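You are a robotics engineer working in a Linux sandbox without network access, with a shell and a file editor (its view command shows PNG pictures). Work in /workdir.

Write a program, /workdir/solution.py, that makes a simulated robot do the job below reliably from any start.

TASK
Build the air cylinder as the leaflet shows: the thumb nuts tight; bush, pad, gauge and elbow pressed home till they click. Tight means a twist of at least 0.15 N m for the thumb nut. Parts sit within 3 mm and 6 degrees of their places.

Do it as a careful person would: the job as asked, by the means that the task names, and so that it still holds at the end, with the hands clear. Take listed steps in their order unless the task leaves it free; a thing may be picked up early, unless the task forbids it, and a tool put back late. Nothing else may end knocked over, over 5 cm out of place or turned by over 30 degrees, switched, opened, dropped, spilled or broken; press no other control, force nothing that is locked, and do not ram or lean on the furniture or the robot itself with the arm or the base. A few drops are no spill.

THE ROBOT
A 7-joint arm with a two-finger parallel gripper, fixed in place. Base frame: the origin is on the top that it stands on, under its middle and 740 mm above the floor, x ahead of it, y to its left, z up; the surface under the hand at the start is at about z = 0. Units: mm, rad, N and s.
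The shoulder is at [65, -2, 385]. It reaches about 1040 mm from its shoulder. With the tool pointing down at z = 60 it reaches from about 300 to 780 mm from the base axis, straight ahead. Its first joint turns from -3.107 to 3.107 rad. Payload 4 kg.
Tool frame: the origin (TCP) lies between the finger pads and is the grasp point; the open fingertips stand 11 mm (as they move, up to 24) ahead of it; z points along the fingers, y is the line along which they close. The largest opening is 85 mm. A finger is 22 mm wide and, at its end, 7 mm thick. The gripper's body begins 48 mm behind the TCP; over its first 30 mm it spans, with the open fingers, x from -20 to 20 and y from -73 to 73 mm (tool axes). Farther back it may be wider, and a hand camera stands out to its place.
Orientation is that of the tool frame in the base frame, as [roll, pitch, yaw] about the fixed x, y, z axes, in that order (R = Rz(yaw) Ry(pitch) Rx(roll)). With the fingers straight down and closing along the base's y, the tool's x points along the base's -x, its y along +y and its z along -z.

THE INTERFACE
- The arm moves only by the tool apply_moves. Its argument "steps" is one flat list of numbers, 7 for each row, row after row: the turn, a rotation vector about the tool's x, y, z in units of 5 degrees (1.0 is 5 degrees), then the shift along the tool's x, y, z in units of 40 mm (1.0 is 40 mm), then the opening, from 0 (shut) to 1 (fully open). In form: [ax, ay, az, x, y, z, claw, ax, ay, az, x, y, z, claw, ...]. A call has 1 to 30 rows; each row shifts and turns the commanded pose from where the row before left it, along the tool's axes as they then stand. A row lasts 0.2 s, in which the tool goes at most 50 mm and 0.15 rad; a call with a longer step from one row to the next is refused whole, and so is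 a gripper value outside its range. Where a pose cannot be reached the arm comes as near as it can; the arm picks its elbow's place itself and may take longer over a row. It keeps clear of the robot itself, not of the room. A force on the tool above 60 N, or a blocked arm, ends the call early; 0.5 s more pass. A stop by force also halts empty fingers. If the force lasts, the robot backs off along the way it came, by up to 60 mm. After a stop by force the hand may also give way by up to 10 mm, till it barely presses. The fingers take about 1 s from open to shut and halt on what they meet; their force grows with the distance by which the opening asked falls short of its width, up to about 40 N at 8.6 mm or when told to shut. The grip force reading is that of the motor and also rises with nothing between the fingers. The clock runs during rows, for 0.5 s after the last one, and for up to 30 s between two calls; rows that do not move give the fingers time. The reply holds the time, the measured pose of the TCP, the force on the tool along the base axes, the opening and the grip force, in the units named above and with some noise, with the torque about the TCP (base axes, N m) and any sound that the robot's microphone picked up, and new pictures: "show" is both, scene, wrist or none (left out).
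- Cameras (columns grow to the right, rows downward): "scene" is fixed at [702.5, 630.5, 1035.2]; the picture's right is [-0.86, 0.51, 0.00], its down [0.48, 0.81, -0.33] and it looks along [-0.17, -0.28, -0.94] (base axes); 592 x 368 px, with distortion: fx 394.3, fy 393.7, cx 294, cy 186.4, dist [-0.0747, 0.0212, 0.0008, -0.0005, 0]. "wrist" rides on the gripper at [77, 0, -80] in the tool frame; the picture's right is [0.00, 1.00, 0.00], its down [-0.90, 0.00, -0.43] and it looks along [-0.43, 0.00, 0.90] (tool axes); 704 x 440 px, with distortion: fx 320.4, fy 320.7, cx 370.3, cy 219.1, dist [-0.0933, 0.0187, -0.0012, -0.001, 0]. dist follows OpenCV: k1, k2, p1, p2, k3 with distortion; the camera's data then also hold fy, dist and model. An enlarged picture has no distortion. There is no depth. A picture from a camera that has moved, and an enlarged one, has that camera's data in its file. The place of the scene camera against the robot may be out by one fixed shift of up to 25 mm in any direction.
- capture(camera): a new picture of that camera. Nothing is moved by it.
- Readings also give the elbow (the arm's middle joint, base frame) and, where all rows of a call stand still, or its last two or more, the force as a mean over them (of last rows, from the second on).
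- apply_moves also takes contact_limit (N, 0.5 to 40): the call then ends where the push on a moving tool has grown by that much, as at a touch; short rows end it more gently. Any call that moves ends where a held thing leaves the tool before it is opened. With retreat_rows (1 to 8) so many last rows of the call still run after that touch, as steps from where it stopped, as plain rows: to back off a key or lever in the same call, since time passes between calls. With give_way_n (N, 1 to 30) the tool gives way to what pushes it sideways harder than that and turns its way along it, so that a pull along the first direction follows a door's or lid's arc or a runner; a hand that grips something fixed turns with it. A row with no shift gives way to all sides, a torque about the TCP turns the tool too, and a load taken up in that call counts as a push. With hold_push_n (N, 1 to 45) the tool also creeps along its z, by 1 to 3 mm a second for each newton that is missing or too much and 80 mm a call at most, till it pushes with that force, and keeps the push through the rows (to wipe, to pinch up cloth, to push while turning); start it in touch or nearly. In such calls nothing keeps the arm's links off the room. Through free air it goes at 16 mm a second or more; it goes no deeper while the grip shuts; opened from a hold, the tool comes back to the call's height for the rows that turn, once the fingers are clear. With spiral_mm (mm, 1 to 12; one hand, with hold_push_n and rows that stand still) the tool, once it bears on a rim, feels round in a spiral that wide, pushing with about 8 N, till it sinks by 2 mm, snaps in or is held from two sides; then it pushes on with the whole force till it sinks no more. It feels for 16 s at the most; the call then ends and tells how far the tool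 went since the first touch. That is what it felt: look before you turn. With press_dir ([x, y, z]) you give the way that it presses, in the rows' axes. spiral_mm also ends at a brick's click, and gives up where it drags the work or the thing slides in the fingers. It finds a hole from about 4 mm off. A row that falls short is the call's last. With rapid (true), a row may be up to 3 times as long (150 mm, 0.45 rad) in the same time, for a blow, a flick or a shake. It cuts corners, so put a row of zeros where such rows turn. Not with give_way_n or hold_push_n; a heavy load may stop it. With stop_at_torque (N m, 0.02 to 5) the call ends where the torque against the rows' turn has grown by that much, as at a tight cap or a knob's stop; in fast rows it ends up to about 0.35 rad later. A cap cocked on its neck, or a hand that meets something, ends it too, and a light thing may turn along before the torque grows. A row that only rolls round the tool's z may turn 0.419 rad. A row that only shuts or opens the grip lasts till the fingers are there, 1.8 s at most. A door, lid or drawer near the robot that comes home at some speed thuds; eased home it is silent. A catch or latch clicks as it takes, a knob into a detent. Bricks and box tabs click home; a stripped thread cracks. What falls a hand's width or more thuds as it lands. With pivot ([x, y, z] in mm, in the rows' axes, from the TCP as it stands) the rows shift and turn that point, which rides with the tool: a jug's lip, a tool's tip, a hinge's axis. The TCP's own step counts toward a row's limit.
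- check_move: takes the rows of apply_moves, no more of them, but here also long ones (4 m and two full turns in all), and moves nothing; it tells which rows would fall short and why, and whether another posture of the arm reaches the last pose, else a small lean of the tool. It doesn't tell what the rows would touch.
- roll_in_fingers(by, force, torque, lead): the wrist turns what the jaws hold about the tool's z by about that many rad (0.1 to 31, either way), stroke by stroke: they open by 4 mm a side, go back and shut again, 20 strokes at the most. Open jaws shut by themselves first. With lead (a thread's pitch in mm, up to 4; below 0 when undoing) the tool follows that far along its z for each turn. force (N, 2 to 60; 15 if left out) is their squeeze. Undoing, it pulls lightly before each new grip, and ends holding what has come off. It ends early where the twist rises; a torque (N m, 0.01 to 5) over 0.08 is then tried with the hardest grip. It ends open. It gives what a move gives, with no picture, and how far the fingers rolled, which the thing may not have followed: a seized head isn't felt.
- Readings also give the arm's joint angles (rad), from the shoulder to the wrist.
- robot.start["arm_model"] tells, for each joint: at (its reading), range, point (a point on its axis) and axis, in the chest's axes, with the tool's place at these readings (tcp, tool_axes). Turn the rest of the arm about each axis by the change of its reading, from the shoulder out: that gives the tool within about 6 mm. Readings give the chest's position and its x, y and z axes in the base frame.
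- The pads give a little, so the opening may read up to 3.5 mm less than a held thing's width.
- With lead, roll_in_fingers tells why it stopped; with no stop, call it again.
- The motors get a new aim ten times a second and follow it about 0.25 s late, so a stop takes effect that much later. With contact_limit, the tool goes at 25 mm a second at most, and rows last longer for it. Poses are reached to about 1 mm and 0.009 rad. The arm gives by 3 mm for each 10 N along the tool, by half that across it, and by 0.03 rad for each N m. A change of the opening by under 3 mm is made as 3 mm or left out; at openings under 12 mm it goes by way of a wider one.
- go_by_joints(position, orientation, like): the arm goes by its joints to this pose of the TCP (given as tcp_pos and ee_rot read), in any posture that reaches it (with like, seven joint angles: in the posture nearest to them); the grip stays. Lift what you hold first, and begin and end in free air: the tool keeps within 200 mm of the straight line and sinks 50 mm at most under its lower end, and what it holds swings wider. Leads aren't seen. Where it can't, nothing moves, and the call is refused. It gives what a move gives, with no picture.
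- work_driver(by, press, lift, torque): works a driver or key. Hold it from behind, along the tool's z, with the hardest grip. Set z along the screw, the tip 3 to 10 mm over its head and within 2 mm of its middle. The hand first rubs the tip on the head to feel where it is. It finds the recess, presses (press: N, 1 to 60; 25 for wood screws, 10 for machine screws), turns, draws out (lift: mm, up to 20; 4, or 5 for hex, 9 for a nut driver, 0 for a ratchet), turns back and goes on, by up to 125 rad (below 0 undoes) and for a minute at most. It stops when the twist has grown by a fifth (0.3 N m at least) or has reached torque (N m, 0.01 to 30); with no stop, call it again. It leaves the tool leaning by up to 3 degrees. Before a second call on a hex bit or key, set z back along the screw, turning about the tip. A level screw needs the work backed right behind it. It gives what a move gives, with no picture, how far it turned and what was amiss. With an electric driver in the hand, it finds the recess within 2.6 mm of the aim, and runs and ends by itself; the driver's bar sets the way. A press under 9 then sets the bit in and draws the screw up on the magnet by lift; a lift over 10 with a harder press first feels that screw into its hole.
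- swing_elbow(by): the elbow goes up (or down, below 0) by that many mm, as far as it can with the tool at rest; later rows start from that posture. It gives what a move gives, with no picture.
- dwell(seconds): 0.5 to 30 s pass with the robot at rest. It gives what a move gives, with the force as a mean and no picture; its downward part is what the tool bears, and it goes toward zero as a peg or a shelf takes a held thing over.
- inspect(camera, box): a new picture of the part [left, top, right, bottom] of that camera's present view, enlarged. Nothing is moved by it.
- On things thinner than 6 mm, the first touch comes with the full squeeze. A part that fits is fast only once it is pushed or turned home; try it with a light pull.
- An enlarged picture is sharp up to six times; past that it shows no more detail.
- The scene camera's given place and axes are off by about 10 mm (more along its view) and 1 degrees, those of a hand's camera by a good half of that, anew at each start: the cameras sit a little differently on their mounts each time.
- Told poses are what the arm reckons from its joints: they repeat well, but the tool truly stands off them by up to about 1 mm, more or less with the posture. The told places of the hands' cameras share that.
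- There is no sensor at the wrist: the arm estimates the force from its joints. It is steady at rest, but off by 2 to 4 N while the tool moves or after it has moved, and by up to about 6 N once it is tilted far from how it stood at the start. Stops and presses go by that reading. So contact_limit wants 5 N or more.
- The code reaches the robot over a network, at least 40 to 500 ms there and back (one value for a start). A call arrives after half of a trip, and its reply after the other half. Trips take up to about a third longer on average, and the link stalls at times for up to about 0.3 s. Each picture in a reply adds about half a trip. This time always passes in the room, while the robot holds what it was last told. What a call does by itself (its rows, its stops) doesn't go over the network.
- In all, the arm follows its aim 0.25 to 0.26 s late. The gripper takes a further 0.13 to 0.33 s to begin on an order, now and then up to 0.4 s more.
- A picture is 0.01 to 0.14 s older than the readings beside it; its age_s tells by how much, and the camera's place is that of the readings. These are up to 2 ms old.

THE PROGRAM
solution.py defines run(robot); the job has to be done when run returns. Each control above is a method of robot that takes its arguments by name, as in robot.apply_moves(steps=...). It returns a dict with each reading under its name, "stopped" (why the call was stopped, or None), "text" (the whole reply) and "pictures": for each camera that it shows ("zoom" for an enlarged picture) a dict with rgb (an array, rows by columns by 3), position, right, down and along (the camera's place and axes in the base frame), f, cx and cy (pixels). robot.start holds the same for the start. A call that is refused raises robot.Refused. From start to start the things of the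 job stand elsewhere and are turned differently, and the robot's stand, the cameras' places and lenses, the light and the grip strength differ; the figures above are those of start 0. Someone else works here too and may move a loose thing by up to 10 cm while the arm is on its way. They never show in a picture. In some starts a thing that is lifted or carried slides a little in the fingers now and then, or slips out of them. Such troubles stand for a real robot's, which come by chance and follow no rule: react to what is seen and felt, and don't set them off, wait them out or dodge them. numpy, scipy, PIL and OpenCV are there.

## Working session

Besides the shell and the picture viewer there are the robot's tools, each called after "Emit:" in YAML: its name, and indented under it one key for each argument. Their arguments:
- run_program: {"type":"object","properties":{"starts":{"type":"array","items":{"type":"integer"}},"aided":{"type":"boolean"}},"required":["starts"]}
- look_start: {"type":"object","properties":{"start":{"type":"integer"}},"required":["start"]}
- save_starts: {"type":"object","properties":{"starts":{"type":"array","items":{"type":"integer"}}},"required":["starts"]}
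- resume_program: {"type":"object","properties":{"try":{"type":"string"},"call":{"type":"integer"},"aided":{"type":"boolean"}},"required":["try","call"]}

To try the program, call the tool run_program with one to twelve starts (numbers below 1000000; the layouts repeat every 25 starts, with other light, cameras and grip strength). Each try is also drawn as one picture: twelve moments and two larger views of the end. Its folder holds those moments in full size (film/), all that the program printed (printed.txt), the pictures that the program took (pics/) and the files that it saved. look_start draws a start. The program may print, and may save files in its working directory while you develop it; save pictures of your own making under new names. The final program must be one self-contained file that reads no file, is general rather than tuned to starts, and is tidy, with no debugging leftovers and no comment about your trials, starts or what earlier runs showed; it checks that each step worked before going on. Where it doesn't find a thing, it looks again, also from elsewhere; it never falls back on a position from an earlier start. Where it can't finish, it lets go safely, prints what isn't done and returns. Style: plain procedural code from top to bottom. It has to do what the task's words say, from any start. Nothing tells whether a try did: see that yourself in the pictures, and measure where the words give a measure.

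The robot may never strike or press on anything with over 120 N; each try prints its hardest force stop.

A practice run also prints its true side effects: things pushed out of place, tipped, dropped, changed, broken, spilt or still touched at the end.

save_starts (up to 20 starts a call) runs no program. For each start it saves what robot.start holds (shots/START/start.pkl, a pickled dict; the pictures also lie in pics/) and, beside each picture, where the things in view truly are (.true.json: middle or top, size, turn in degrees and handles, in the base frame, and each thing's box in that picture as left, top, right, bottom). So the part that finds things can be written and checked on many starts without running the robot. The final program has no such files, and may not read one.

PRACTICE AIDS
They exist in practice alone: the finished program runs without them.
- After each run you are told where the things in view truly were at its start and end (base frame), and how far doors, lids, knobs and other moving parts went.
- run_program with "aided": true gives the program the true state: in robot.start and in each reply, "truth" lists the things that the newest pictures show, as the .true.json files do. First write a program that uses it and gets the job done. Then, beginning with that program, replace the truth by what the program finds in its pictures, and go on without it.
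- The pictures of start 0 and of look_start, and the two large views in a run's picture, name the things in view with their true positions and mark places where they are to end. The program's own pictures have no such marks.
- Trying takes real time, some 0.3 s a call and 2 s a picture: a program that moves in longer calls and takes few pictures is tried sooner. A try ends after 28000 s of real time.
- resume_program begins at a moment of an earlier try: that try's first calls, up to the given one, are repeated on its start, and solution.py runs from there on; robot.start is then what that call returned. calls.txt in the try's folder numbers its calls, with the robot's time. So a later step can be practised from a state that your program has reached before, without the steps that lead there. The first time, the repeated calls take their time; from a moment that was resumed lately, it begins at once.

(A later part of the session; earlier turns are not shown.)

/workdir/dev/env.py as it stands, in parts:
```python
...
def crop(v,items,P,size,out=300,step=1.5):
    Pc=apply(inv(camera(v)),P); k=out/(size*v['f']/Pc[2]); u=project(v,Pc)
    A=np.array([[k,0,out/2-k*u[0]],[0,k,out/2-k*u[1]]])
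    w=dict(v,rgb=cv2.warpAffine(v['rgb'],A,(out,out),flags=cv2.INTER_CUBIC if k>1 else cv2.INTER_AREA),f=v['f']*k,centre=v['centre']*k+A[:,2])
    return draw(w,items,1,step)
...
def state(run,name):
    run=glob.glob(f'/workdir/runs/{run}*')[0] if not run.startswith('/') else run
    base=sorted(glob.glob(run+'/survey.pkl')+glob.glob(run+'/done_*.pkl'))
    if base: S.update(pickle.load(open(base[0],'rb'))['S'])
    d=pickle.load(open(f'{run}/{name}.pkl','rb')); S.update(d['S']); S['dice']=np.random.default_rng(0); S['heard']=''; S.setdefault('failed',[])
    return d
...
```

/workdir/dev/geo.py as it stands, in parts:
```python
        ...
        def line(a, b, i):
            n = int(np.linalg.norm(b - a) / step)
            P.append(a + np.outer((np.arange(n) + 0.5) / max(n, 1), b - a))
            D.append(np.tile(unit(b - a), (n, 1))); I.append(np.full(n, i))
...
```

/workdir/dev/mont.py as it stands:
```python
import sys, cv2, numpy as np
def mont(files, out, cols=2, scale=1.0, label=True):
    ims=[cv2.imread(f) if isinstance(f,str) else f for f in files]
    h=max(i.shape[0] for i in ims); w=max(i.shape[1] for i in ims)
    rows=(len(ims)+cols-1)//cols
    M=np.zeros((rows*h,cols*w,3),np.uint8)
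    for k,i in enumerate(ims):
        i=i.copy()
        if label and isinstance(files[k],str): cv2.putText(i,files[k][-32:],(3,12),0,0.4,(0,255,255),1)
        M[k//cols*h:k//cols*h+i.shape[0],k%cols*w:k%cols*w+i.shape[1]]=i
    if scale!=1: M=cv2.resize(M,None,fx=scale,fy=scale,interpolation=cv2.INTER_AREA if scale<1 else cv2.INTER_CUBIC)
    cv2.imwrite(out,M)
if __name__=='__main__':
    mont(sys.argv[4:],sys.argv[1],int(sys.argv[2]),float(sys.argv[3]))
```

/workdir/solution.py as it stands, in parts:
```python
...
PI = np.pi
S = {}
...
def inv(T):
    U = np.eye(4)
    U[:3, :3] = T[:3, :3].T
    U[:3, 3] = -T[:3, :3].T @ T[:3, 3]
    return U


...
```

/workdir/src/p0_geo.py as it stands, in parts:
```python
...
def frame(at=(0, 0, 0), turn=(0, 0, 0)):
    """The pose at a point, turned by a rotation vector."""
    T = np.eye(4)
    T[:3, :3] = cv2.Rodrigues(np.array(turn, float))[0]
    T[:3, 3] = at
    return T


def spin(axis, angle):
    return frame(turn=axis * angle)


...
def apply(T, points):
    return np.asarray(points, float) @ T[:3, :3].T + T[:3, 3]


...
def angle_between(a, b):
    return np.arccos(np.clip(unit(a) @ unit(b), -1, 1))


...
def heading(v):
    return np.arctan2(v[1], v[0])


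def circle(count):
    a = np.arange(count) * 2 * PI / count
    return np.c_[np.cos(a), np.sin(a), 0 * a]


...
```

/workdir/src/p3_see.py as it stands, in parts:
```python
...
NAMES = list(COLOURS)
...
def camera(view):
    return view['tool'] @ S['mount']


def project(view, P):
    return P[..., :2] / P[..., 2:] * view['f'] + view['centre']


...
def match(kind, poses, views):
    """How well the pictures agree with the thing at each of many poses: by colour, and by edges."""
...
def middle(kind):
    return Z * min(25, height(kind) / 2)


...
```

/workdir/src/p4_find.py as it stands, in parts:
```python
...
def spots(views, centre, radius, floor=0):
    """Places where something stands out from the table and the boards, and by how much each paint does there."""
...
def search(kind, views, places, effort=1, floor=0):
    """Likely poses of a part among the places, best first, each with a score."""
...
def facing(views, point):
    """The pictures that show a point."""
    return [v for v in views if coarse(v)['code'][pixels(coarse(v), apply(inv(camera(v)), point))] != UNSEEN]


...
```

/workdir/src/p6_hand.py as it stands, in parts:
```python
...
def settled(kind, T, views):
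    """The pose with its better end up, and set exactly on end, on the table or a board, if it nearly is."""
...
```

```bash
cd /workdir; ls runs/042_start317/locate*.pkl runs/036_start221/locate*.pkl runs/043_start332/locate*.pkl runs/039_start250/locate*.pkl runs/035_start24/*.pkl | tr '\n' ' '; cat > dev/s1.py <<'E'
exec(open('/workdir/dev/env.py').read())
ims=[]
for run,name in (('042_start317','locate265'),('036_start221','locate304'),('043_start332','locate228'),('042_start317','locate249')):
    d=state(run,name); T=d['found'][0][1]; P=apply(T,Z*21)
    for v in facing(d['views'],P)[:2]:
        ims.append(crop(v,[],P,66,440))
print(len(ims))
rows=[np.hstack(ims[i:i+4]+[np.zeros_like(ims[0])]*(4-len(ims[i:i+4]))) for i in range(0,len(ims),4)]
cv2.imwrite('/tmp/p.png',np.vstack(rows))
E
python3 dev/s1.py
```

```text
runs/035_start24/check_barrel81.pkl runs/035_start24/check_bush735.pkl runs/035_start24/check_cap238.pkl runs/035_start24/check_elbow867.pkl runs/035_start24/check_elbow892.pkl runs/035_start24/check_elbow903.pkl runs/035_start24/check_gauge819.pkl runs/035_start24/check_nut285.pkl runs/035_start24/check_nut331.pkl runs/035_start24/check_nut376.pkl runs/035_start24/check_nut425.pkl runs/035_start24/check_pad783.pkl runs/035_start24/check_piston107.pkl runs/035_start24/check_ring162.pkl runs/035_start24/check_spring211.pkl runs/035_start24/check_tube134.pkl runs/035_start24/done_barrel81.pkl runs/035_start24/done_bush735.pkl runs/035_start24/done_cap238.pkl runs/035_start24/done_elbow903.pkl runs/035_start24/done_gauge819.pkl runs/035_start24/done_nut285.pkl runs/035_start24/done_nut331.pkl runs/035_start24/done_nut376.pkl runs/035_start24/done_nut425.pkl runs/035_start24/done_pad783.pkl runs/035_start24/done_piston107.pkl runs/035_start24/done_ring162.pkl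 runs/035_start24/done_spring211.pkl runs/035_start24/done_tube134.pkl runs/035_start24/in_barrel77.pkl runs/035_start24/in_bush725.pkl runs/035_start24/in_cap234.pkl runs/035_start24/in_elbow862.pkl runs/035_start24/in_elbow888.pkl runs/035_start24/in_gauge807.pkl runs/035_start24/in_nut261.pkl runs/035_start24/in_nut308.pkl runs/035_start24/in_nut352.pkl runs/035_start24/in_nut400.pkl runs/035_start24/in_pad771.pkl runs/035_start24/in_piston103.pkl runs/035_start24/in_ring158.pkl runs/035_start24/in_spring207.pkl runs/035_start24/in_tube130.pkl runs/035_start24/load123.pkl runs/035_start24/load151.pkl runs/035_start24/load176.pkl runs/035_start24/load200.pkl runs/035_start24/load224.pkl runs/035_start24/load227.pkl runs/035_start24/load254.pkl runs/035_start24/load301.pkl runs/035_start24/load345.pkl runs/035_start24/load393.pkl runs/035_start24/load68.pkl runs/035_start24/load70.pkl runs/035_start24/load718.pkl runs/035_start24/load764.pkl runs/035_start24/load800.pkl runs/035_start24/load833.pkl runs/035_start24/load855.pkl runs/035_start24/load882.pkl runs/035_start24/load94.pkl runs/035_start24/load98.pkl runs/035_start24/locate111.pkl runs/035_start24/locate138.pkl runs/035_start24/locate166.pkl runs/035_start24/locate187.pkl runs/035_start24/locate215.pkl runs/035_start24/locate242.pkl runs/035_start24/locate289.pkl runs/035_start24/locate335.pkl runs/035_start24/locate380.pkl runs/035_start24/locate59.pkl runs/035_start24/locate703.pkl runs/035_start24/locate739.pkl runs/035_start24/locate750.pkl runs/035_start24/locate754.pkl runs/035_start24/locate787.pkl runs/035_start24/locate823.pkl runs/035_start24/locate842.pkl runs/035_start24/locate85.pkl runs/035_start24/locate871.pkl runs/035_start24/survey.pkl runs/036_start221/locate1004.pkl runs/036_start221/locate1025.pkl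 runs/036_start221/locate1050.pkl runs/036_start221/locate1060.pkl runs/036_start221/locate121.pkl runs/036_start221/locate141.pkl runs/036_start221/locate169.pkl runs/036_start221/locate189.pkl runs/036_start221/locate210.pkl runs/036_start221/locate238.pkl runs/036_start221/locate265.pkl runs/036_start221/locate290.pkl runs/036_start221/locate304.pkl runs/036_start221/locate323.pkl runs/036_start221/locate350.pkl runs/036_start221/locate363.pkl runs/036_start221/locate391.pkl runs/036_start221/locate440.pkl runs/036_start221/locate448.pkl runs/036_start221/locate462.pkl runs/036_start221/locate510.pkl runs/036_start221/locate561.pkl runs/036_start221/locate574.pkl runs/036_start221/locate61.pkl runs/036_start221/locate70.pkl runs/036_start221/locate80.pkl runs/036_start221/locate882.pkl runs/036_start221/locate917.pkl runs/036_start221/locate928.pkl runs/036_start221/locate932.pkl runs/036_start221/locate936.pkl runs/036_start221/locate94.pkl runs/036_start221/locate971.pkl runs/036_start221/locate99.pkl runs/039_start250/locate1025.pkl runs/039_start250/locate1066.pkl runs/039_start250/locate1100.pkl runs/039_start250/locate1133.pkl runs/039_start250/locate1152.pkl runs/039_start250/locate1165.pkl runs/039_start250/locate1169.pkl runs/039_start250/locate1189.pkl runs/039_start250/locate1210.pkl runs/039_start250/locate1222.pkl runs/039_start250/locate1249.pkl runs/039_start250/locate1253.pkl runs/039_start250/locate203.pkl runs/039_start250/locate230.pkl runs/039_start250/locate258.pkl runs/039_start250/locate284.pkl runs/039_start250/locate298.pkl runs/039_start250/locate302.pkl runs/039_start250/locate306.pkl runs/039_start250/locate310.pkl runs/039_start250/locate314.pkl runs/039_start250/locate319.pkl runs/039_start250/locate323.pkl runs/039_start250/locate327.pkl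 runs/039_start250/locate377.pkl runs/039_start250/locate388.pkl runs/039_start250/locate392.pkl runs/039_start250/locate396.pkl runs/039_start250/locate400.pkl runs/039_start250/locate405.pkl runs/039_start250/locate410.pkl runs/039_start250/locate459.pkl runs/039_start250/locate470.pkl runs/039_start250/locate476.pkl runs/039_start250/locate496.pkl runs/039_start250/locate528.pkl runs/039_start250/locate54.pkl runs/039_start250/locate556.pkl runs/039_start250/locate602.pkl runs/039_start250/locate650.pkl runs/039_start250/locate663.pkl runs/039_start250/locate67.pkl runs/039_start250/locate709.pkl runs/039_start250/locate95.pkl runs/042_start317/locate1001.pkl runs/042_start317/locate139.pkl runs/042_start317/locate152.pkl runs/042_start317/locate180.pkl runs/042_start317/locate205.pkl runs/042_start317/locate218.pkl runs/042_start317/locate222.pkl runs/042_start317/locate249.pkl runs/042_start317/locate261.pkl runs/042_start317/locate265.pkl runs/042_start317/locate271.pkl runs/042_start317/locate297.pkl runs/042_start317/locate324.pkl runs/042_start317/locate369.pkl runs/042_start317/locate410.pkl runs/042_start317/locate459.pkl runs/042_start317/locate56.pkl runs/042_start317/locate84.pkl runs/042_start317/locate875.pkl runs/042_start317/locate908.pkl runs/042_start317/locate942.pkl runs/042_start317/locate980.pkl runs/043_start332/locate108.pkl runs/043_start332/locate128.pkl runs/043_start332/locate156.pkl runs/043_start332/locate183.pkl runs/043_start332/locate208.pkl runs/043_start332/locate220.pkl runs/043_start332/locate224.pkl runs/043_start332/locate228.pkl runs/043_start332/locate257.pkl runs/043_start332/locate269.pkl runs/043_start332/locate296.pkl runs/043_start332/locate341.pkl runs/043_start332/locate385.pkl runs/043_start332/locate428.pkl runs/043_start332/locate56.pkl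 runs/043_start332/locate737.pkl runs/043_start332/locate770.pkl runs/043_start332/locate803.pkl runs/043_start332/locate815.pkl runs/043_start332/locate852.pkl runs/043_start332/locate86.pkl runs/043_start332/locate871.pkl runs/043_start332/locate898.pkl 8
```

View /tmp/p.png

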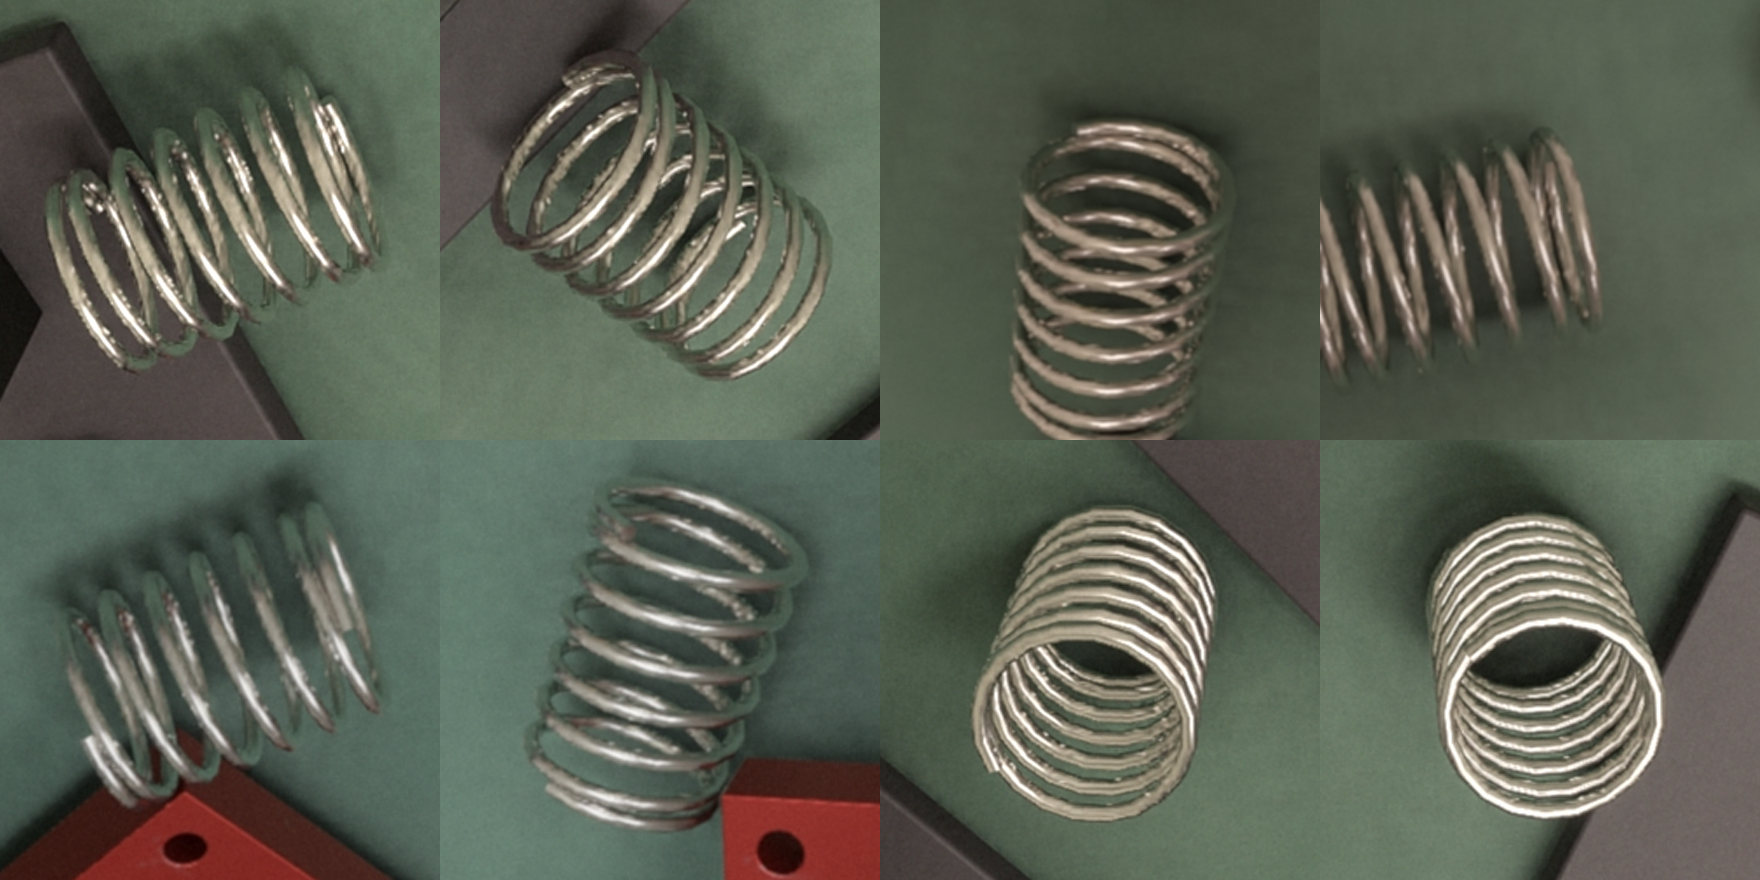

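```bash
cd /workdir; cat src/p5_plan.py
```

```text
# ---------------------------------------------------------------- planning how to hold a part

LIES = [(0, 0), (0, PI), (PI, 0), (PI, PI)]


def grips(kind):
    """Ways to hold a part: the tool's poses in the part's frame, the widths held, and costs."""
    if ('grips', kind) not in S:
        found, body = [], cloud(kind)
        body = body[body[:, 1] > -19.3] if kind == 'elbow' else body
        for (width, low, high, base), slant in itertools.product(GRIPS[kind], np.radians(np.arange(-180, 180, 15))):
            tip, axis = fingertip(width), np.outer(np.arange(low + 0.25, high, 0.5), Z)
            boxes = hand_boxes(width + 2)[:11]
            for x, z in itertools.product(np.arange(-9, 10, 3), np.arange(high + 5, low - 6, -1 - (high - low) // 13)):
                T = frame((x, 0, z), Y * slant) @ DOWN @ frame(-tip * Z)
                p = apply(inv(T), axis)
                on = (abs(p[:, 0]) < 10.5) & (p[:, 2] < tip - 0.5) & (p[:, 2] > tip - 30)
                if on.sum() >= 9 and gap(base @ T, boxes, body) > 0.6:
                    cost = 15 / min(on.sum(), 40) + abs(p[on, 0].mean()) / 15 + axis[on, 2].mean() / 150
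                    found += [(base @ T @ spin(Z, a), width, cost + (width < 15 and kind == 'elbow'))
                              for a in ((0, PI) if kind == 'elbow' else (0,))]
        S['grips', kind] = [np.array(column) for column in zip(*found)]
    return S['grips', kind]


def twins(kind, T):
    """The poses in which a part looks as it does at T, starting from one whose y is level if a grip would leave it so."""
    count = dict(cap=4, elbow=1).get(kind, 24)
    if kind == 'elbow' and abs(T[2, 0]) > 0.97:
        T = T @ spin(Z, np.arctan(T[2, 1] / T[2, 0]))
    if count == 24:
        level = np.cross(Z, T[:3, 2]) if abs(T[2, 2]) < 0.995 else S['fixture'][:3, 1]
        T = T @ spin(Z, heading(level @ T[:3, :3]) - PI / 2)
    return [T @ spin(Z, a) for a in np.arange(count) * 2 * PI / count]


def lowest(kind, T):
    return apply(T, cloud(kind))[:, 2].min()


def site(thing, poses, floor, rises, backs=(), margins=(4,), costs=0.0):
    """A place where a part is to be taken or left.

    The part may have any of the poses. The fingertips stay over the floor, and open by one of the margins. The hand
    needs room higher up by each of the rises, and farther back along its fingers by each of the backs."""
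    points = obstacles(poses[0][:3, 3], thing)
    return dict(kind=thing['kind'], poses=np.array(poses), floor=floor, rises=rises, backs=backs, margins=margins, costs=costs,
                points=points[np.linalg.norm(points - poses[0][:3, 3], axis=1) < 480], straight=False)


def site_of(thing):
    kind, T = thing['kind'], thing['pose']
    return site(thing, twins(kind, T), max(0, lowest(kind, T) - 0.5), (0, 12, 25), (15, 35, 60), (7, 3))


def seat_site(thing, seat, yaws=(0,)):
    kind = thing['kind']
    arrives, _, let_go, ends = HEIGHTS[kind]
    poses = [T for yaw in yaws for T in twins(kind, frame((let_go - ends) * Z) @ seat @ spin(Z, yaw))]
    floor = dict(nut=126.5, tube=100.5, ring=100.5, spring=100.5).get(kind, 0)
    costs = np.minimum(6 * np.abs(yaws), 1.5 + 0.3 * np.abs(yaws))
    place = site(thing, poses, floor, np.linspace(0, arrives - let_go + 30, 7), costs=costs)
    return dict(place, straight=kind == 'piston')


def bench(thing):
    """A bare place on the table with room to lean the hand either way across it, and that way's heading."""
    bare, points = S['bare'][::7], obstacles(S['fixture'][:3, 3], thing)
    room = cKDTree(points[:, :2]).query(bare[:, :2])[0].clip(0, 110)
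    own = apply(inv(S['fixture']), bare)
    appeal = room - abs(np.linalg.norm(bare, axis=1) - 540) / 5 - np.linalg.norm(own, axis=1) / 12 - own[:, 1].clip(0) / 3
    bare = bare[np.argsort(-appeal - S['dice'].uniform(0, 15, len(appeal)))]
    for spot, skew in itertools.product(bare[:400:4], (0, 0.4, -0.4)):
        yaw = heading(spot - SHOULDER) + PI / 2 + skew
        tools = [frame(spot + 40 * Z, Z * a) @ spin(Y, -1) @ DOWN for a in (yaw, yaw + PI)]
        if postures(tools)[0].max() < 0.5 and min(gap(T, hand_boxes(50), points) for T in tools) > 25:
            return spot, yaw
    return bare[0], heading(bare[0]) + PI / 2


def bench_site(thing, tilt, spot, yaw, lies=LIES):
    """The site for putting a part down at a tilt; one that is laid on its side may be let go just over the table."""
    kind, poses, costs = thing['kind'], [], []
    for (turn, roll), drop in itertools.product(lies, (0, 2, 4) if tilt % 180 else (0,)):
        R = spin(Z, yaw + turn) @ spin(Y, np.radians(tilt)) @ spin(Z, roll)
        T = placed(R, spot - apply(R, middle(kind)) * (1, 1, 0) + (drop - lowest(kind, R)) * Z)
        poses += [T] if tilt % 180 or kind == 'elbow' else [T @ spin(Z, a + roll / 4) for a in (0, 0.4, 1.6, 2)]
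        costs += [0.25 * drop] * (len(poses) - len(costs))
    return site(thing, poses, 0, (0, 25, 60), costs=np.array(costs))


def roll_cost(rolls):
    return 0.05 * rolls ** 2 + 3 * (abs(rolls) - 2.5).clip(0)


def rough_costs(place):
    """For every grip and every pose of the site: the tool's pose, and a cost from its lean, height and wrist roll."""
    holds, widths, _ = grips(place['kind'])
    tools = place['poses'] @ holds[:, None]
    up = tools[..., 2, :3]
    over = (tools[..., 2, 3] - place['floor'] + up[..., 2] * fingertip(widths)[:, None] - abs(up[..., 0]) * 11
            - abs(up[..., 1]) * (widths[:, None] / 2 + 7 + place['margins'][-1]))
    lean = np.arccos((-up[..., 2]).clip(-1, 1))
    fine = (lean < 1.15) & (over > 1.4)
    if place['straight']:
        fine &= (abs(holds[:, :2, 2:]).max((1, 2)) < 1e-6)[:, None]
    costs = np.full(fine.shape, np.inf)
    strains, rolls = postures(tools[fine])
    strains = np.maximum(strains, postures(frame(place['rises'][-2] * Z) @ tools[fine])[0])
    if place['backs']:
        near, far = (postures(tools[fine] @ frame(-back * Z))[0] for back in place['backs'][1:])
        strains = np.maximum(strains, near) + np.isinf(far)
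    costs[fine] = (place['costs'] + lean ** 2 + 0.7 / over.clip(1))[fine] + strains + roll_cost(rolls)
    failures = sum((np.linalg.norm(tools[..., :3, 3] - T[:3, 3], axis=-1) < 30)
                   & ((tools[..., :3, :3] * T[:3, :3]).sum((-1, -2)) > 2.88) for T in S['failed'])
    return tools, costs + np.where(failures > 2, np.inf, 5 * failures)


def crowding(place, tools, widths):
    """A quick cost for how near to other things the fingers and the camera come at many tool poses."""
    balls = [(x, y, z, 3) for x in (-8, 0, 8) for y in (-6.5, 6.5) for z in (-3, -12)]
    balls += [(0, y, z, r) for y, z, r in ((16, -52, 12), (-16, -52, 12), (35, -100, 19), (-35, -100, 19))]
    balls = np.array(balls + [(80, 0, -117, 14), (-43, 0, -123, 12)], float)
    P = balls[:, :3] + widths[:, None, None] / 2 * np.outer(np.sign(balls[:, 1]), Y) + fingertip(widths)[:, None, None] * Z
    P = P @ tools[:, :3, :3].transpose(0, 2, 1) + tools[:, None, :3, 3]
    room = (cKDTree(place['points']).query(P, distance_upper_bound=32)[0] - balls[:, 3]).min(1)
    return np.where((room > 1) & ((P[:, 12:, 2] - balls[12:, 3]).min(1) > 1), 2.5 / room.clip(1, 10), np.inf)


def checked(place, tool, width):
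    """The true cost of crowding for one tool pose, and the opening with which it is least."""
    way = [frame(rise * Z) @ tool for rise in place['rises']] + [tool @ frame(-back * Z) for back in place['backs']]
    options = []
    for margin in place['margins']:
        boxes, least = np.vstack([hand_boxes(width + 2 * margin), hand_boxes(width)[:2]]), 10
        for number, T in enumerate(way):
            room = min(gap(T, boxes, place['points']), clearance(T, boxes[2:-2], place['points'][:0]))
            least = min(least, room + number if room > 1.2 else 0)
            if not least:
                break
        options.append((2.5 / least + 0.1 * (place['margins'][0] - margin) if least else np.inf, width + 2 * margin))
        if least > 6:
            break
    return min(options)


def best_move(start, end):
    """The cheapest grip that works at both sites, as the width held and the tool pose and opening at each; or None."""
    _, widths, own = grips(start['kind'])
    sites, openings = (start, end), {}
    tools, rough = zip(*map(rough_costs, sites))
    costs = [c.copy() for c in rough]
    for side in (1, 0):
        k = np.isfinite(costs[side]) & np.isfinite(costs[1 - side].min(1))[:, None]
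        costs[side][k] += crowding(sites[side], tools[side][k], widths[k.nonzero()[0]])
    for _ in range(900):
        totals = own + costs[0].min(1) + costs[1].min(1)
        if np.isinf(totals.min()):
            return None
        g = totals.argmin()
        keys = [(side, g, costs[side][g].argmin()) for side in (0, 1)]
        if all(key in openings for key in keys):
            take, leave = [dict(tool=tools[side][g, i], pose=sites[side]['poses'][i], opening=openings[side, g, i])
                           for side, g, i in keys]
            return dict(take=take, leave=leave, width=widths[g], cost=totals.min())
        side, g, i = next(key for key in keys if key not in openings)
        extra, openings[side, g, i] = checked(sites[side], tools[side][g, i], widths[g])
        costs[side][g, i] = rough[side][g, i] + extra - 0.1
        for side, g, i in openings:
            costs[side][g, i] -= 0.01
    return None


def askew(pose, seat):
    return heading((inv(seat) @ pose)[:3, 0])


def stands_in(thing, seat):
    """Whether a part stands in its seat, though perhaps not yet home or facing the right way."""
    kind, off = thing['kind'], inv(seat) @ thing['pose']
    highest = ENGAGED[kind] - HEIGHTS[kind][3] if kind in ENGAGED else 3
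    return np.hypot(*off[:2, 3]) < 2.5 and -3 < off[2, 3] < highest and off[2, 2] > 0.99


def beside_outlet(hand, pose, side, points):
    """The pose in which the shut fingertips, turned as given, touch one side of the elbow's outlet; None without room."""
    if 'outlet' not in S:
        S['outlet'] = skin(SHAPES['elbow'][:4], 1.5)[0]
    boxes, T = hand_boxes(0), placed(hand, apply(pose, (0, -18, 23.5))) @ frame(-fingertip(0) * Z)
    push = 1e-9 - side * pose[:3, 0] @ T[:3, :3]
    a, b = ((end - apply(inv(T) @ pose, S['outlet'])) / push for end in (boxes[1, 0], boxes[0, 1]))
    near, far = np.minimum(a, b).max(1), np.maximum(a, b)
    last = far[np.where(far.min(1) > near, far.min(1), -np.inf).argmax()]
    way = [frame(side * last.min() * pose[:3, 0] + rise * Z) @ T for rise in (0, 20, 40)]
    fine = abs(push[last.argmin()]) > 0.55 and postures(way)[0].max() < 1 and all(gap(T, boxes, points) > 2 for T in way)
    return way[0] if fine else None


def swivel_stroke(elbow, seat, yaw):
    """The longest way along which the fingertips can push the outlet of the elbow in its port from a yaw to the front."""
    side, points, longest = np.sign(yaw), obstacles(seat[:3, 3], elbow), []
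    poses = [seat @ spin(Z, side * k * PI / 12) for k in range(int(abs(yaw) * 12 / PI + 1.7), -1, -1)]
    for lean, bearing, twist in itertools.product((0.15, 0.3, 0.43), (0, -0.6, 0.6, -PI / 2), np.arange(4) * PI / 2):
        hand = seat @ spin(Z, bearing) @ spin(Y, lean) @ spin(Z, twist) @ DOWN
        way = list(itertools.takewhile(lambda T: T is not None, (beside_outlet(hand, pose, side, points) for pose in poses)))
        if len(way) > max(2, len(longest)) and not any(np.allclose(T, way[0]) for T in S['failed']):
            longest = way
        if len(longest) == len(poses):
            break
    return longest


def port_site(elbow, seat):
    """The elbow may go into its port facing any way from which it can then be brought to the front."""
    if 'yaws' not in S:
        S['yaws'] = [0, -PI / 12, PI / 12] + [yaw for side in (1, -1) for yaw in itertools.takewhile(
            lambda yaw: swivel_stroke(elbow, seat, yaw), side * np.arange(2, 13) * PI / 12)]
    if stands_in(elbow, seat):
        off = abs(askew(elbow['pose'], seat))
        return seat_site(elbow, seat, [0] + [yaw for yaw in np.arange(-12, 12) * PI / 12 if 0 < abs(yaw) < off - 0.15])
    return seat_site(elbow, seat, S['yaws'])


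def handy_lies(elbow, port, spot):
    """The ways in which the elbow can lie at a spot so that one grip takes it from there into its port."""
    pose, lies = elbow['pose'], []
    for lie in LIES:
        elbow['pose'] = bench_site(elbow, 94, *spot, [lie])['poses'][0]
        lies += [lie] if best_move(site_of(elbow), port) else []
    elbow['pose'] = pose
    return lies


def plan_move(thing, seat):
    """The next move for a part: to its seat if one grip will do, else to where it is handier to take."""
    kind, start, end = thing['kind'], site_of(thing), None
    if seat is not None:
        yaw = askew(thing['pose'], seat)
        way = kind == 'elbow' and stands_in(thing, seat) and abs(yaw) > 0.3 and swivel_stroke(thing, seat, yaw)
        if way:
            return dict(to='front', way=way, side=np.sign(yaw))
        end = port_site(thing, seat) if kind == 'elbow' else seat_site(thing, seat)
        move = best_move(start, end)
        if move:
            return dict(move, to='port' if kind == 'elbow' and abs(askew(move['leave']['pose'], seat)) > 0.01 else 'seat')
    spot, lies = bench(thing), LIES
    if kind == 'elbow' and end:
        offers = [(place, handy_lies(thing, end, place)) for place in (spot, bench(thing), bench(thing))]
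        spot, lies = max(offers, key=lambda offer: len(offer[1]))
    tilts = dict(elbow=[180, 94], cap=[0], piston=[0, 98]).get(kind, [0, 90, 180])
    for tilt, ways in [(94, lies)] * bool(kind == 'elbow' and lies) + [(tilt, LIES) for tilt in tilts]:
        move = best_move(start, bench_site(thing, tilt, *spot, ways))
        if move:
            return dict(move, to='bench')
    poses = [spin(Z, yaw) @ placed(T, (0, 0, 0)) for yaw in np.arange(12) * PI / 6 for T in start['poses'][::6]]
    move = best_move(start, site(thing, [placed(R, spot[0] - lowest(kind, R) * Z) for R in poses], 0, (0, 25, 60)))
    return move and dict(move, to='bench')


def fingertips_on(point, shift, points):
    """The most upright pose of the shut fingertips on a point from which they have room to make a shift; or None."""
    boxes, options = hand_boxes(0), [(-np.inf, None)]
    for lean, bearing, twist in itertools.product(np.arange(7) * 0.19, np.arange(24) * PI / 12, np.arange(4) * PI / 2):
        R = spin(Z, bearing) @ spin(Y, lean) @ spin(Z, twist) @ DOWN
        T = placed(R, point) @ frame(np.sign(R[2, :3].round(3)) * (11, 6.8, 0) - fingertip(0) * Z)
        way = [frame(step) @ T for step in (0 * Z, shift / 2, shift, 25 * Z)]
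        if 1 - lean > max(worth for worth, _ in options) and postures(way)[0].max() < 0.5:
            room = min(gap(U, boxes, points) for U in way)
            if room > 0.4 and not any(np.allclose(T, U, atol=0.1) for U in S['failed']):
                options.append((min(room, 6) / 6 - lean, T))
    return max(options, key=lambda option: option[0])[1]


def plan_drag(thing):
    """How the fingertips, pressed on a part that no grip reaches, can draw it to a handier place."""
    pose, body = thing['pose'], apply(thing['pose'], cloud(thing['kind']))
    centre, points, offers = body.mean(0), obstacles(body.mean(0), thing), []
    walls, bare = cKDTree(points[points[:, 2] > body[:, 2].min() + 3]), cKDTree(S['bare'])
    for way, length in itertools.product(circle(20), (45, 90)):
        rooms = [walls.query(body + step * way)[0].min() for step in (0, 5, *range(15, length + 1, 15))]
        end = centre + length * way
        if min(rooms) > min(2, rooms[0] - 0.5):
            tried = sum(angle_between(way, shift) < 0.6 for shift in thing.get('drawn', []))
            appeal = min(rooms[-1], 50) - max(0, np.linalg.norm(end) - 750) / 2 - bare.query(end)[0] / 2 - length / 5
            offers.append((appeal - 40 * tried, length * way))
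    crest, moves = body[body[:, 2] > body[np.linalg.norm((body - centre)[:, :2], axis=1) < 14, 2].max() - 1], []
    for _, shift in sorted(offers, key=lambda offer: -offer[0])[:10]:
        near = crest[np.argsort(np.linalg.norm(crest - centre + 4 * unit(shift), axis=1))[:3]]
        tool = fingertips_on(near.mean(0), shift, points)
        if tool is not None:
            thing['pose'] = frame(shift) @ pose
            handy, thing['pose'] = plan_move(thing, None), pose
            moves.insert(0 if handy else len(moves), dict(to='open', tool=tool, shift=shift))
            if handy:
                break
    return moves[0] if moves else None
```

```bash
cd /workdir; grep -i "spring" runs/043_start324/printed.txt runs/043_start334/printed.txt | head; cat > dev/s2.py <<'E'
exec(open('/workdir/dev/env.py').read())
for run,name,P in (('043_start324','survey',(381,182,16)),('043_start334','locate179',(392,-185,16)),('043_start334','locate175',(392,-185,16))):
    d=state(run,name); P=np.array(P,float); views=d['views']; print(run,name,len(views),len(facing(views,P)))
    if not facing(views,P): 
        for v in views: print(project(v,apply(inv(camera(v)),P)), v['rgb'].shape)
        continue
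    pl=spots(views,P,40); print('spots',len(pl),(pl[:,3+NAMES.index('wire')]>0.1).sum(), pl[:,3+NAMES.index('wire')].max())
    for sc,T in search('spring',views,pl,3)[:4]:
        v=facing(views,apply(T,middle('spring')))
        print(round(sc,2),apply(T,middle('spring')),np.degrees(angle_between(T[:3,2],Z)).round(),np.array(match('spring',T[None],v)).ravel(),len(v))
E
python3 dev/s2.py
```

```text
runs/043_start324/printed.txt:Stopped: no spring was found within reach.
runs/043_start324/printed.txt:Not done: spring, cap, nut, nut, nut, nut, bush, pad, gauge, elbow, tightening the thumb nuts.
runs/043_start334/printed.txt:Trying again: the spring slipped out of the fingers.
runs/043_start334/printed.txt:Stopped: no spring was found within reach.
runs/043_start334/printed.txt:Not done: spring, cap, nut, nut, nut, nut, bush, pad, gauge, elbow, tightening the thumb nuts.
043_start324 survey 14 6
spots 206 194 2.133894443511963
1.13 [379.78 182.99  16.54] 90.0 [0.98 0.33] 6
1.1 [380.18 181.2   15.61] 93.0 [0.94 0.34] 6
0.87 [381.41 190.74  24.71] 119.0 [0.64 0.26] 6
0.67 [381.13 183.86  19.49] 54.0 [0.89 0.22] 6
043_start334 locate179 2 1
spots 384 289 1.5807888507843018
0.73 [ 392.35 -185.81   18.74] 99.0 [0.94 0.3 ] 1
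0.71 [ 393.35 -187.58   21.43] 80.0 [1.01 0.26] 1
0.63 [ 395.69 -188.64   20.94] 25.0 [1.09 0.27] 1
0.63 [ 396.97 -191.28   24.77] 150.0 [0.81 0.26] 1
043_start334 locate175 2 0
[629.59 462.32] (442, 704, 3)
[325.78 584.86] (442, 704, 3)
```

```bash
cd /workdir; cat > dev/s3.py <<'E'
exec(open('/workdir/dev/env.py').read())
# unroll the outer cylinder of a standing spring
ims=[]
for run,name in (('042_start317','locate249'),('039_start250','locate284'),('043_start334','locate162')):
    d=state(run,name); T=d['found'][0][1]; T=settled('spring',T,d['views']); print(T[:3,3],T[2,2])
    for v in d['views']:
        e=apply(inv(T),camera(v)[:3,3]); print(np.degrees(heading(e)),np.degrees(angle_between(e,Z)))
        a=np.radians(np.arange(-180,180,.5)); z=np.arange(50,-5,-.2)
        A,ZZ=np.meshgrid(a,z); P=np.stack([14.9*np.cos(A),14.9*np.sin(A),ZZ],-1)
        uv=project(v,apply(inv(camera(v))@T,P)).astype(np.float32)
        im=cv2.remap(v['rgb'][...,::-1].copy(),uv,None,cv2.INTER_LINEAR)
        for zz in range(0,50,10): cv2.line(im,(0,int((50-zz)*5)),(12,int((50-zz)*5)),(0,0,255),1)
        ims.append(im)
cv2.imwrite('/tmp/p.png',np.vstack([np.hstack(ims[i:i+2]) for i in (0,2,4)]))
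E
python3 dev/s3.py
```

```text
[ 84.14 379.43   0.  ] 0.9999999996248609
-169.0913528181929 26.217351021404856
-72.00300498289721 22.27538765765454
[696.96 104.59   9.  ] 0.9999999999368581
-71.26197965663692 6.347518677647955
112.43710533882414 6.274635384554865
[ 438.72 -194.6     0.  ] 0.9999999998187712
-85.90904704138907 35.44550567179432
10.5607456143689 22.100693124368796
```

View /tmp/p.png

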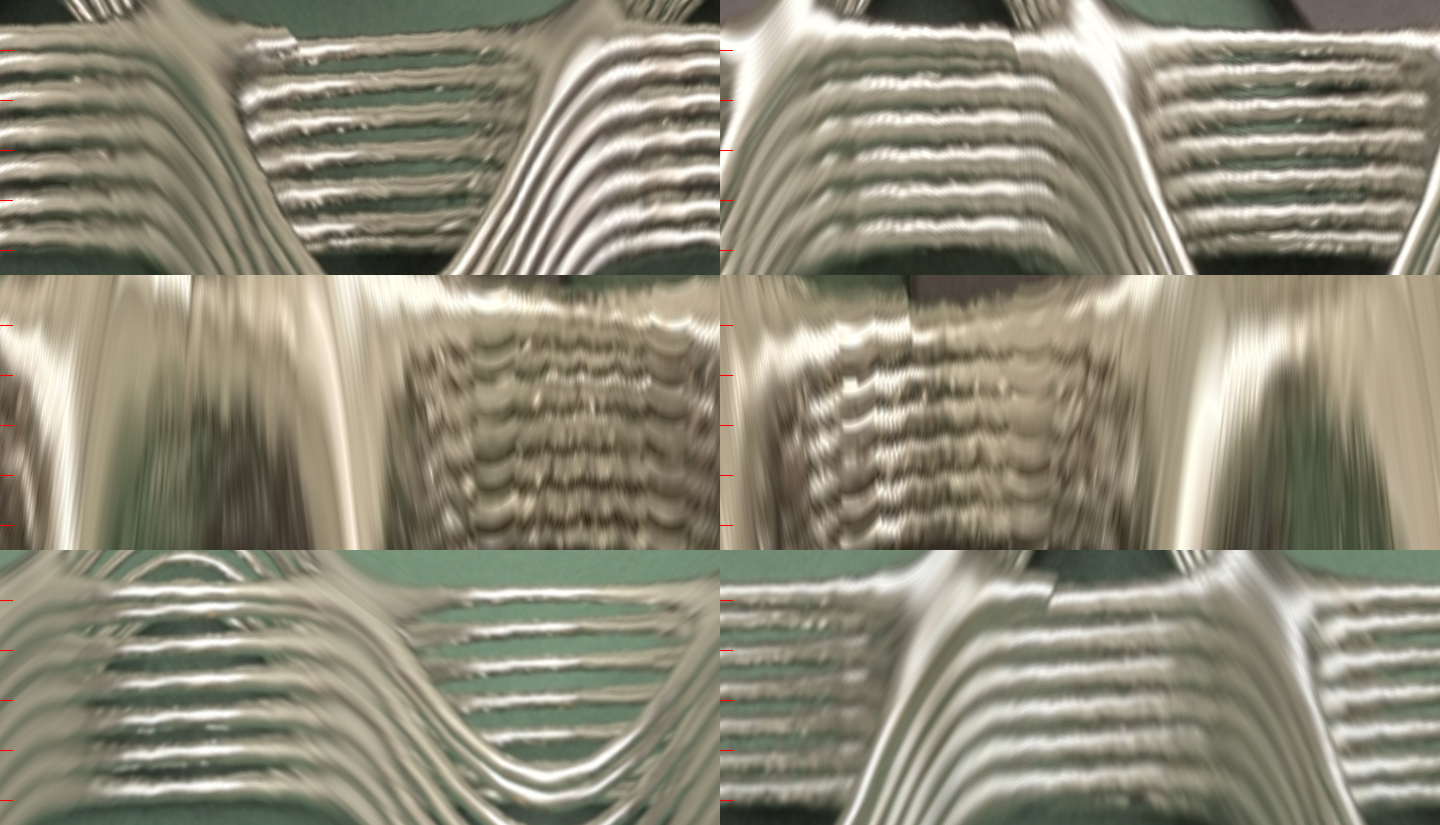

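```bash
cd /workdir; cp -r src /tmp/src_043; cat > dev/s4.py <<'E'
exec(open('/workdir/dev/env.py').read())
from scipy.optimize import minimize
def coil(R,half,end,zlo,zend,zmid=21.4):
    t=np.linspace(-half,half,420)
    z=np.interp(t,[-half,-half+end,half-end,half],[zlo,zend,2*zmid-zend,2*zmid-zlo])
    return np.c_[R*np.cos(2*PI*t),R*np.sin(2*PI*t),z]
data=[]
for run,name in (('042_start317','locate249'),('043_start334','locate162'),('043_start332','locate208'),('036_start221','locate290'),('036_start221','locate323')):
    d=state(run,name); T=settled('spring',d['found'][0][1],d['views'])
    vs=[]
    for v in d['views']:
        g=cv2.GaussianBlur(v['rgb'][...,0].astype(np.float32),(0,0),0.5*v['scale'])
        g=np.log(g+10); g=g-cv2.GaussianBlur(g,(0,0),2*v['scale'])
        vs.append((v,inv(camera(v)),g))
    data.append((T,vs))
def val(W,T,vs):
    s=0
    for v,C,g in vs:
        uv=project(v,apply(C@T,W)).astype(np.float32)
        s+=cv2.remap(g,uv[None],None,cv2.INTER_LINEAR).mean()
    return s/len(vs)
def best(W,T,vs):
    ph=max(np.arange(36)*PI/18,key=lambda a:val(W,T@spin(Z,a),vs))
    r=minimize(lambda x:-val(W,T@frame(x[:3],Z*(ph+x[3]*.3)),vs),np.zeros(4),method='Nelder-Mead',options=dict(initial_simplex=np.vstack([np.zeros(4),.4*np.eye(4)]),xatol=.03,fatol=1e-4))
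    return -r.fun,T@frame(r.x[:3],Z*(ph+r.x[3]*.3))
for half in (3.0,3.25,3.5,3.75):
  for end in (0.5,0.75,1.0):
    p=np.array([14.9,1.1,1.1+2.2*end,21.4])
    for it in range(2):
        Ts=[best(coil(p[0],half,end,*p[1:]),T,vs)[1] for T,vs in data]
        r=minimize(lambda x:-np.mean([val(coil(x[0],half,end,*x[1:]),U,vs) for U,(T,vs) in zip(Ts,data)]),p,method='Nelder-Mead',options=dict(initial_simplex=np.vstack([p,p+.4*np.eye(4)]),xatol=.03,fatol=1e-4)); p=r.x
    print(half,end,round(-r.fun,4),p,[round((inv(T)@U)[2,3],1) for U,(T,vs) in zip(Ts,data)])
E
python3 dev/s4.py
```

```text
3.0 0.5 0.1848 [14.88  0.62  3.31 21.41] [np.float64(-0.0), np.float64(0.3), np.float64(0.5), np.float64(2.9), np.float64(0.1)]
3.0 0.75 0.1826 [14.89  0.12  5.08 21.31] [np.float64(0.1), np.float64(0.2), np.float64(0.4), np.float64(1.1), np.float64(0.1)]
3.0 1.0 0.1505 [14.74  1.33  0.45 20.96] [np.float64(1.4), np.float64(1.3), np.float64(0.9), np.float64(2.0), np.float64(0.6)]
3.25 0.5 0.188 [14.86  1.01  1.52 21.37] [np.float64(1.6), np.float64(0.6), np.float64(0.3), np.float64(0.4), np.float64(0.2)]
3.25 0.75 0.1895 [14.89  0.42  3.18 21.4 ] [np.float64(1.7), np.float64(0.6), np.float64(0.3), np.float64(3.7), np.float64(0.1)]
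3.25 1.0 0.1864 [14.88 -0.16  4.93 21.34] [np.float64(1.8), np.float64(0.7), np.float64(0.3), np.float64(3.9), np.float64(0.1)]
3.5 0.5 0.1899 [14.86  1.97 -0.01 21.34] [np.float64(1.4), np.float64(0.7), np.float64(0.4), np.float64(2.3), np.float64(0.2)]
3.5 0.75 0.1934 [14.86  0.98  1.41 21.3 ] [np.float64(1.2), np.float64(0.7), np.float64(0.6), np.float64(2.3), np.float64(0.3)]
3.5 1.0 0.1895 [14.87  0.28  2.99 21.35] [np.float64(1.2), np.float64(0.7), np.float64(0.4), np.float64(1.8), np.float64(0.2)]
3.75 0.5 0.1111 [14.92  0.55  3.02 21.53] [np.float64(0.5), np.float64(0.3), np.float64(0.4), np.float64(3.0), np.float64(0.1)]
3.75 0.75 0.194 [14.86  2.2  -0.24 21.08] [np.float64(1.2), np.float64(1.0), np.float64(0.8), np.float64(1.6), np.float64(0.3)]
3.75 1.0 0.1963 [14.85  1.64  1.23 21.2 ] [np.float64(1.3), np.float64(0.9), np.float64(1.0), np.float64(1.6), np.float64(0.3)]
```

```bash
cd /workdir; cat > dev/s5.py <<'E'
src=open('/workdir/dev/s4.py').read().split('data=[]')[0]; exec(src)
data=[]
for run,name in (('042_start317','locate265'),('042_start317','locate271'),('043_start332','locate228'),('036_start221','locate304'),('035_start24','locate166')):
    d=state(run,name); T=d['found'][0][1] if 'found' in d else None
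    if T is None: continue
    vs=[]
    for v in d['views']:
        g=cv2.GaussianBlur(v['rgb'][...,0].astype(np.float32),(0,0),0.5*v['scale'])
        g=np.log(g+10); g=g-cv2.GaussianBlur(g,(0,0),2*v['scale'])
        vs.append((v,inv(camera(v)),g))
    data.append((T,vs,dict(S)))
def val(W,T,vs):
    s=0
    for v,C,g in vs:
        uv=project(v,apply(C@T,W)).astype(np.float32)
        s+=cv2.remap(g,uv[None],None,cv2.INTER_LINEAR).mean()
    return s/len(vs)
M=frame(21.4*Z)
def pol(W,T,vs):
    f=lambda x:T@M@frame(x[:3],x[3:]*[.06,.06,.4])@inv(M)
    r=minimize(lambda x:-val(W,f(x),vs),np.zeros(6),method='Nelder-Mead',options=dict(initial_simplex=np.vstack([np.zeros(6),.8*np.eye(6)]),xatol=.05,fatol=1e-4))
    return -r.fun,f(r.x)
W=coil(14.87,3.5,.75,1.0,1.4)
Ts=[]
for T,vs,_ in data:
    c=[T@frame(dz*Z,Z*a) for dz in np.arange(-6,7,1.5) for a in np.arange(12)*PI/6]
    c=sorted(c,key=lambda U:-val(W,U,vs))[:14]
    r=sorted([pol(W,U,vs) for U in c],key=lambda r:-r[0]); Ts.append(r[0][1]); print([round(x[0],3) for x in r[:5]],apply(r[0][1],21.4*Z),np.degrees(angle_between(r[0][1][:3,2],Z)))
for half in (3.25,3.5,3.75):
  for end in (0.5,0.75,1.0):
    p=np.array([14.87,1.1,1.1+2.2*end,21.4]); Us=Ts
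    for it in range(2):
        Us=[pol(coil(p[0],half,end,*p[1:]),U,d[1])[1] for U,d in zip(Us,data)]
        r=minimize(lambda x:-np.mean([val(coil(x[0],half,end,*x[1:]),U,d[1]) for U,d in zip(Us,data)]),p[:3],method='Nelder-Mead',options=dict(initial_simplex=np.vstack([p[:3],p[:3]+.4*np.eye(3)]),xatol=.03,fatol=1e-4)); p[:3]=r.x
    print(half,end,round(-r.fun,4),p)
ims=[]
for U,(T,vs,SS) in zip(Ts,data):
    S.update(SS)
    for v,C,g in vs[:2]:
        P=apply(U,21.4*Z); Pc=apply(C,P); k=400/(62*v['f']/Pc[2]); u=project(v,Pc); A=np.array([[k,0,200-k*u[0]],[0,k,200-k*u[1]]])
        im=cv2.warpAffine(v['rgb'][...,::-1].copy(),A,(400,400),flags=cv2.INTER_CUBIC)
        for q in project(v,apply(C@U,W))*k+A[:,2]: cv2.circle(im,(int(q[0]*16),int(q[1]*16)),10,(255,0,255),-1,cv2.LINE_AA,4)
        ims.append(im)
ims=ims[:8]
cv2.imwrite('/tmp/p.png',np.vstack([np.hstack(ims[i:i+4]) for i in (0,4)]))
E
python3 dev/s5.py
```

```text
[np.float64(0.162), np.float64(0.161), np.float64(0.161), np.float64(0.161), np.float64(0.161)] [ 49.18 379.06  21.56] 104.76425412835935
[np.float64(0.164), np.float64(0.164), np.float64(0.164), np.float64(0.164), np.float64(0.164)] [ 49.22 379.09  21.62] 75.20806020970005
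[np.float64(0.174), np.float64(0.174), np.float64(0.174), np.float64(0.174), np.float64(0.174)] [ 454.19 -287.53   16.01] 90.52614708283305
[np.float64(0.074), np.float64(0.071), np.float64(0.067), np.float64(0.064), np.float64(0.064)] [611.13 -17.15  26.5 ] 10.718881182139516
[np.float64(0.164), np.float64(0.164), np.float64(0.164), np.float64(0.164), np.float64(0.164)] [381.61 181.99  16.34] 89.56974081315643
3.25 0.5 0.1567 [14.82  1.39  1.73 21.4 ]
3.25 0.75 0.1538 [14.8   0.62  3.39 21.4 ]
3.25 1.0 0.1481 [14.76  0.21  5.05 21.4 ]
3.5 0.5 0.1396 [14.91  2.06  0.23 21.4 ]
3.5 0.75 0.1531 [14.86  1.37  1.74 21.4 ]
3.5 1.0 0.1463 [14.81  0.56  3.32 21.4 ]
3.75 0.5 0.0426 [14.74  1.67  1.93 21.4 ]
3.75 0.75 0.106 [14.95  3.48  0.58 21.4 ]
3.75 1.0 0.1463 [14.85  2.28  1.65 21.4 ]
```

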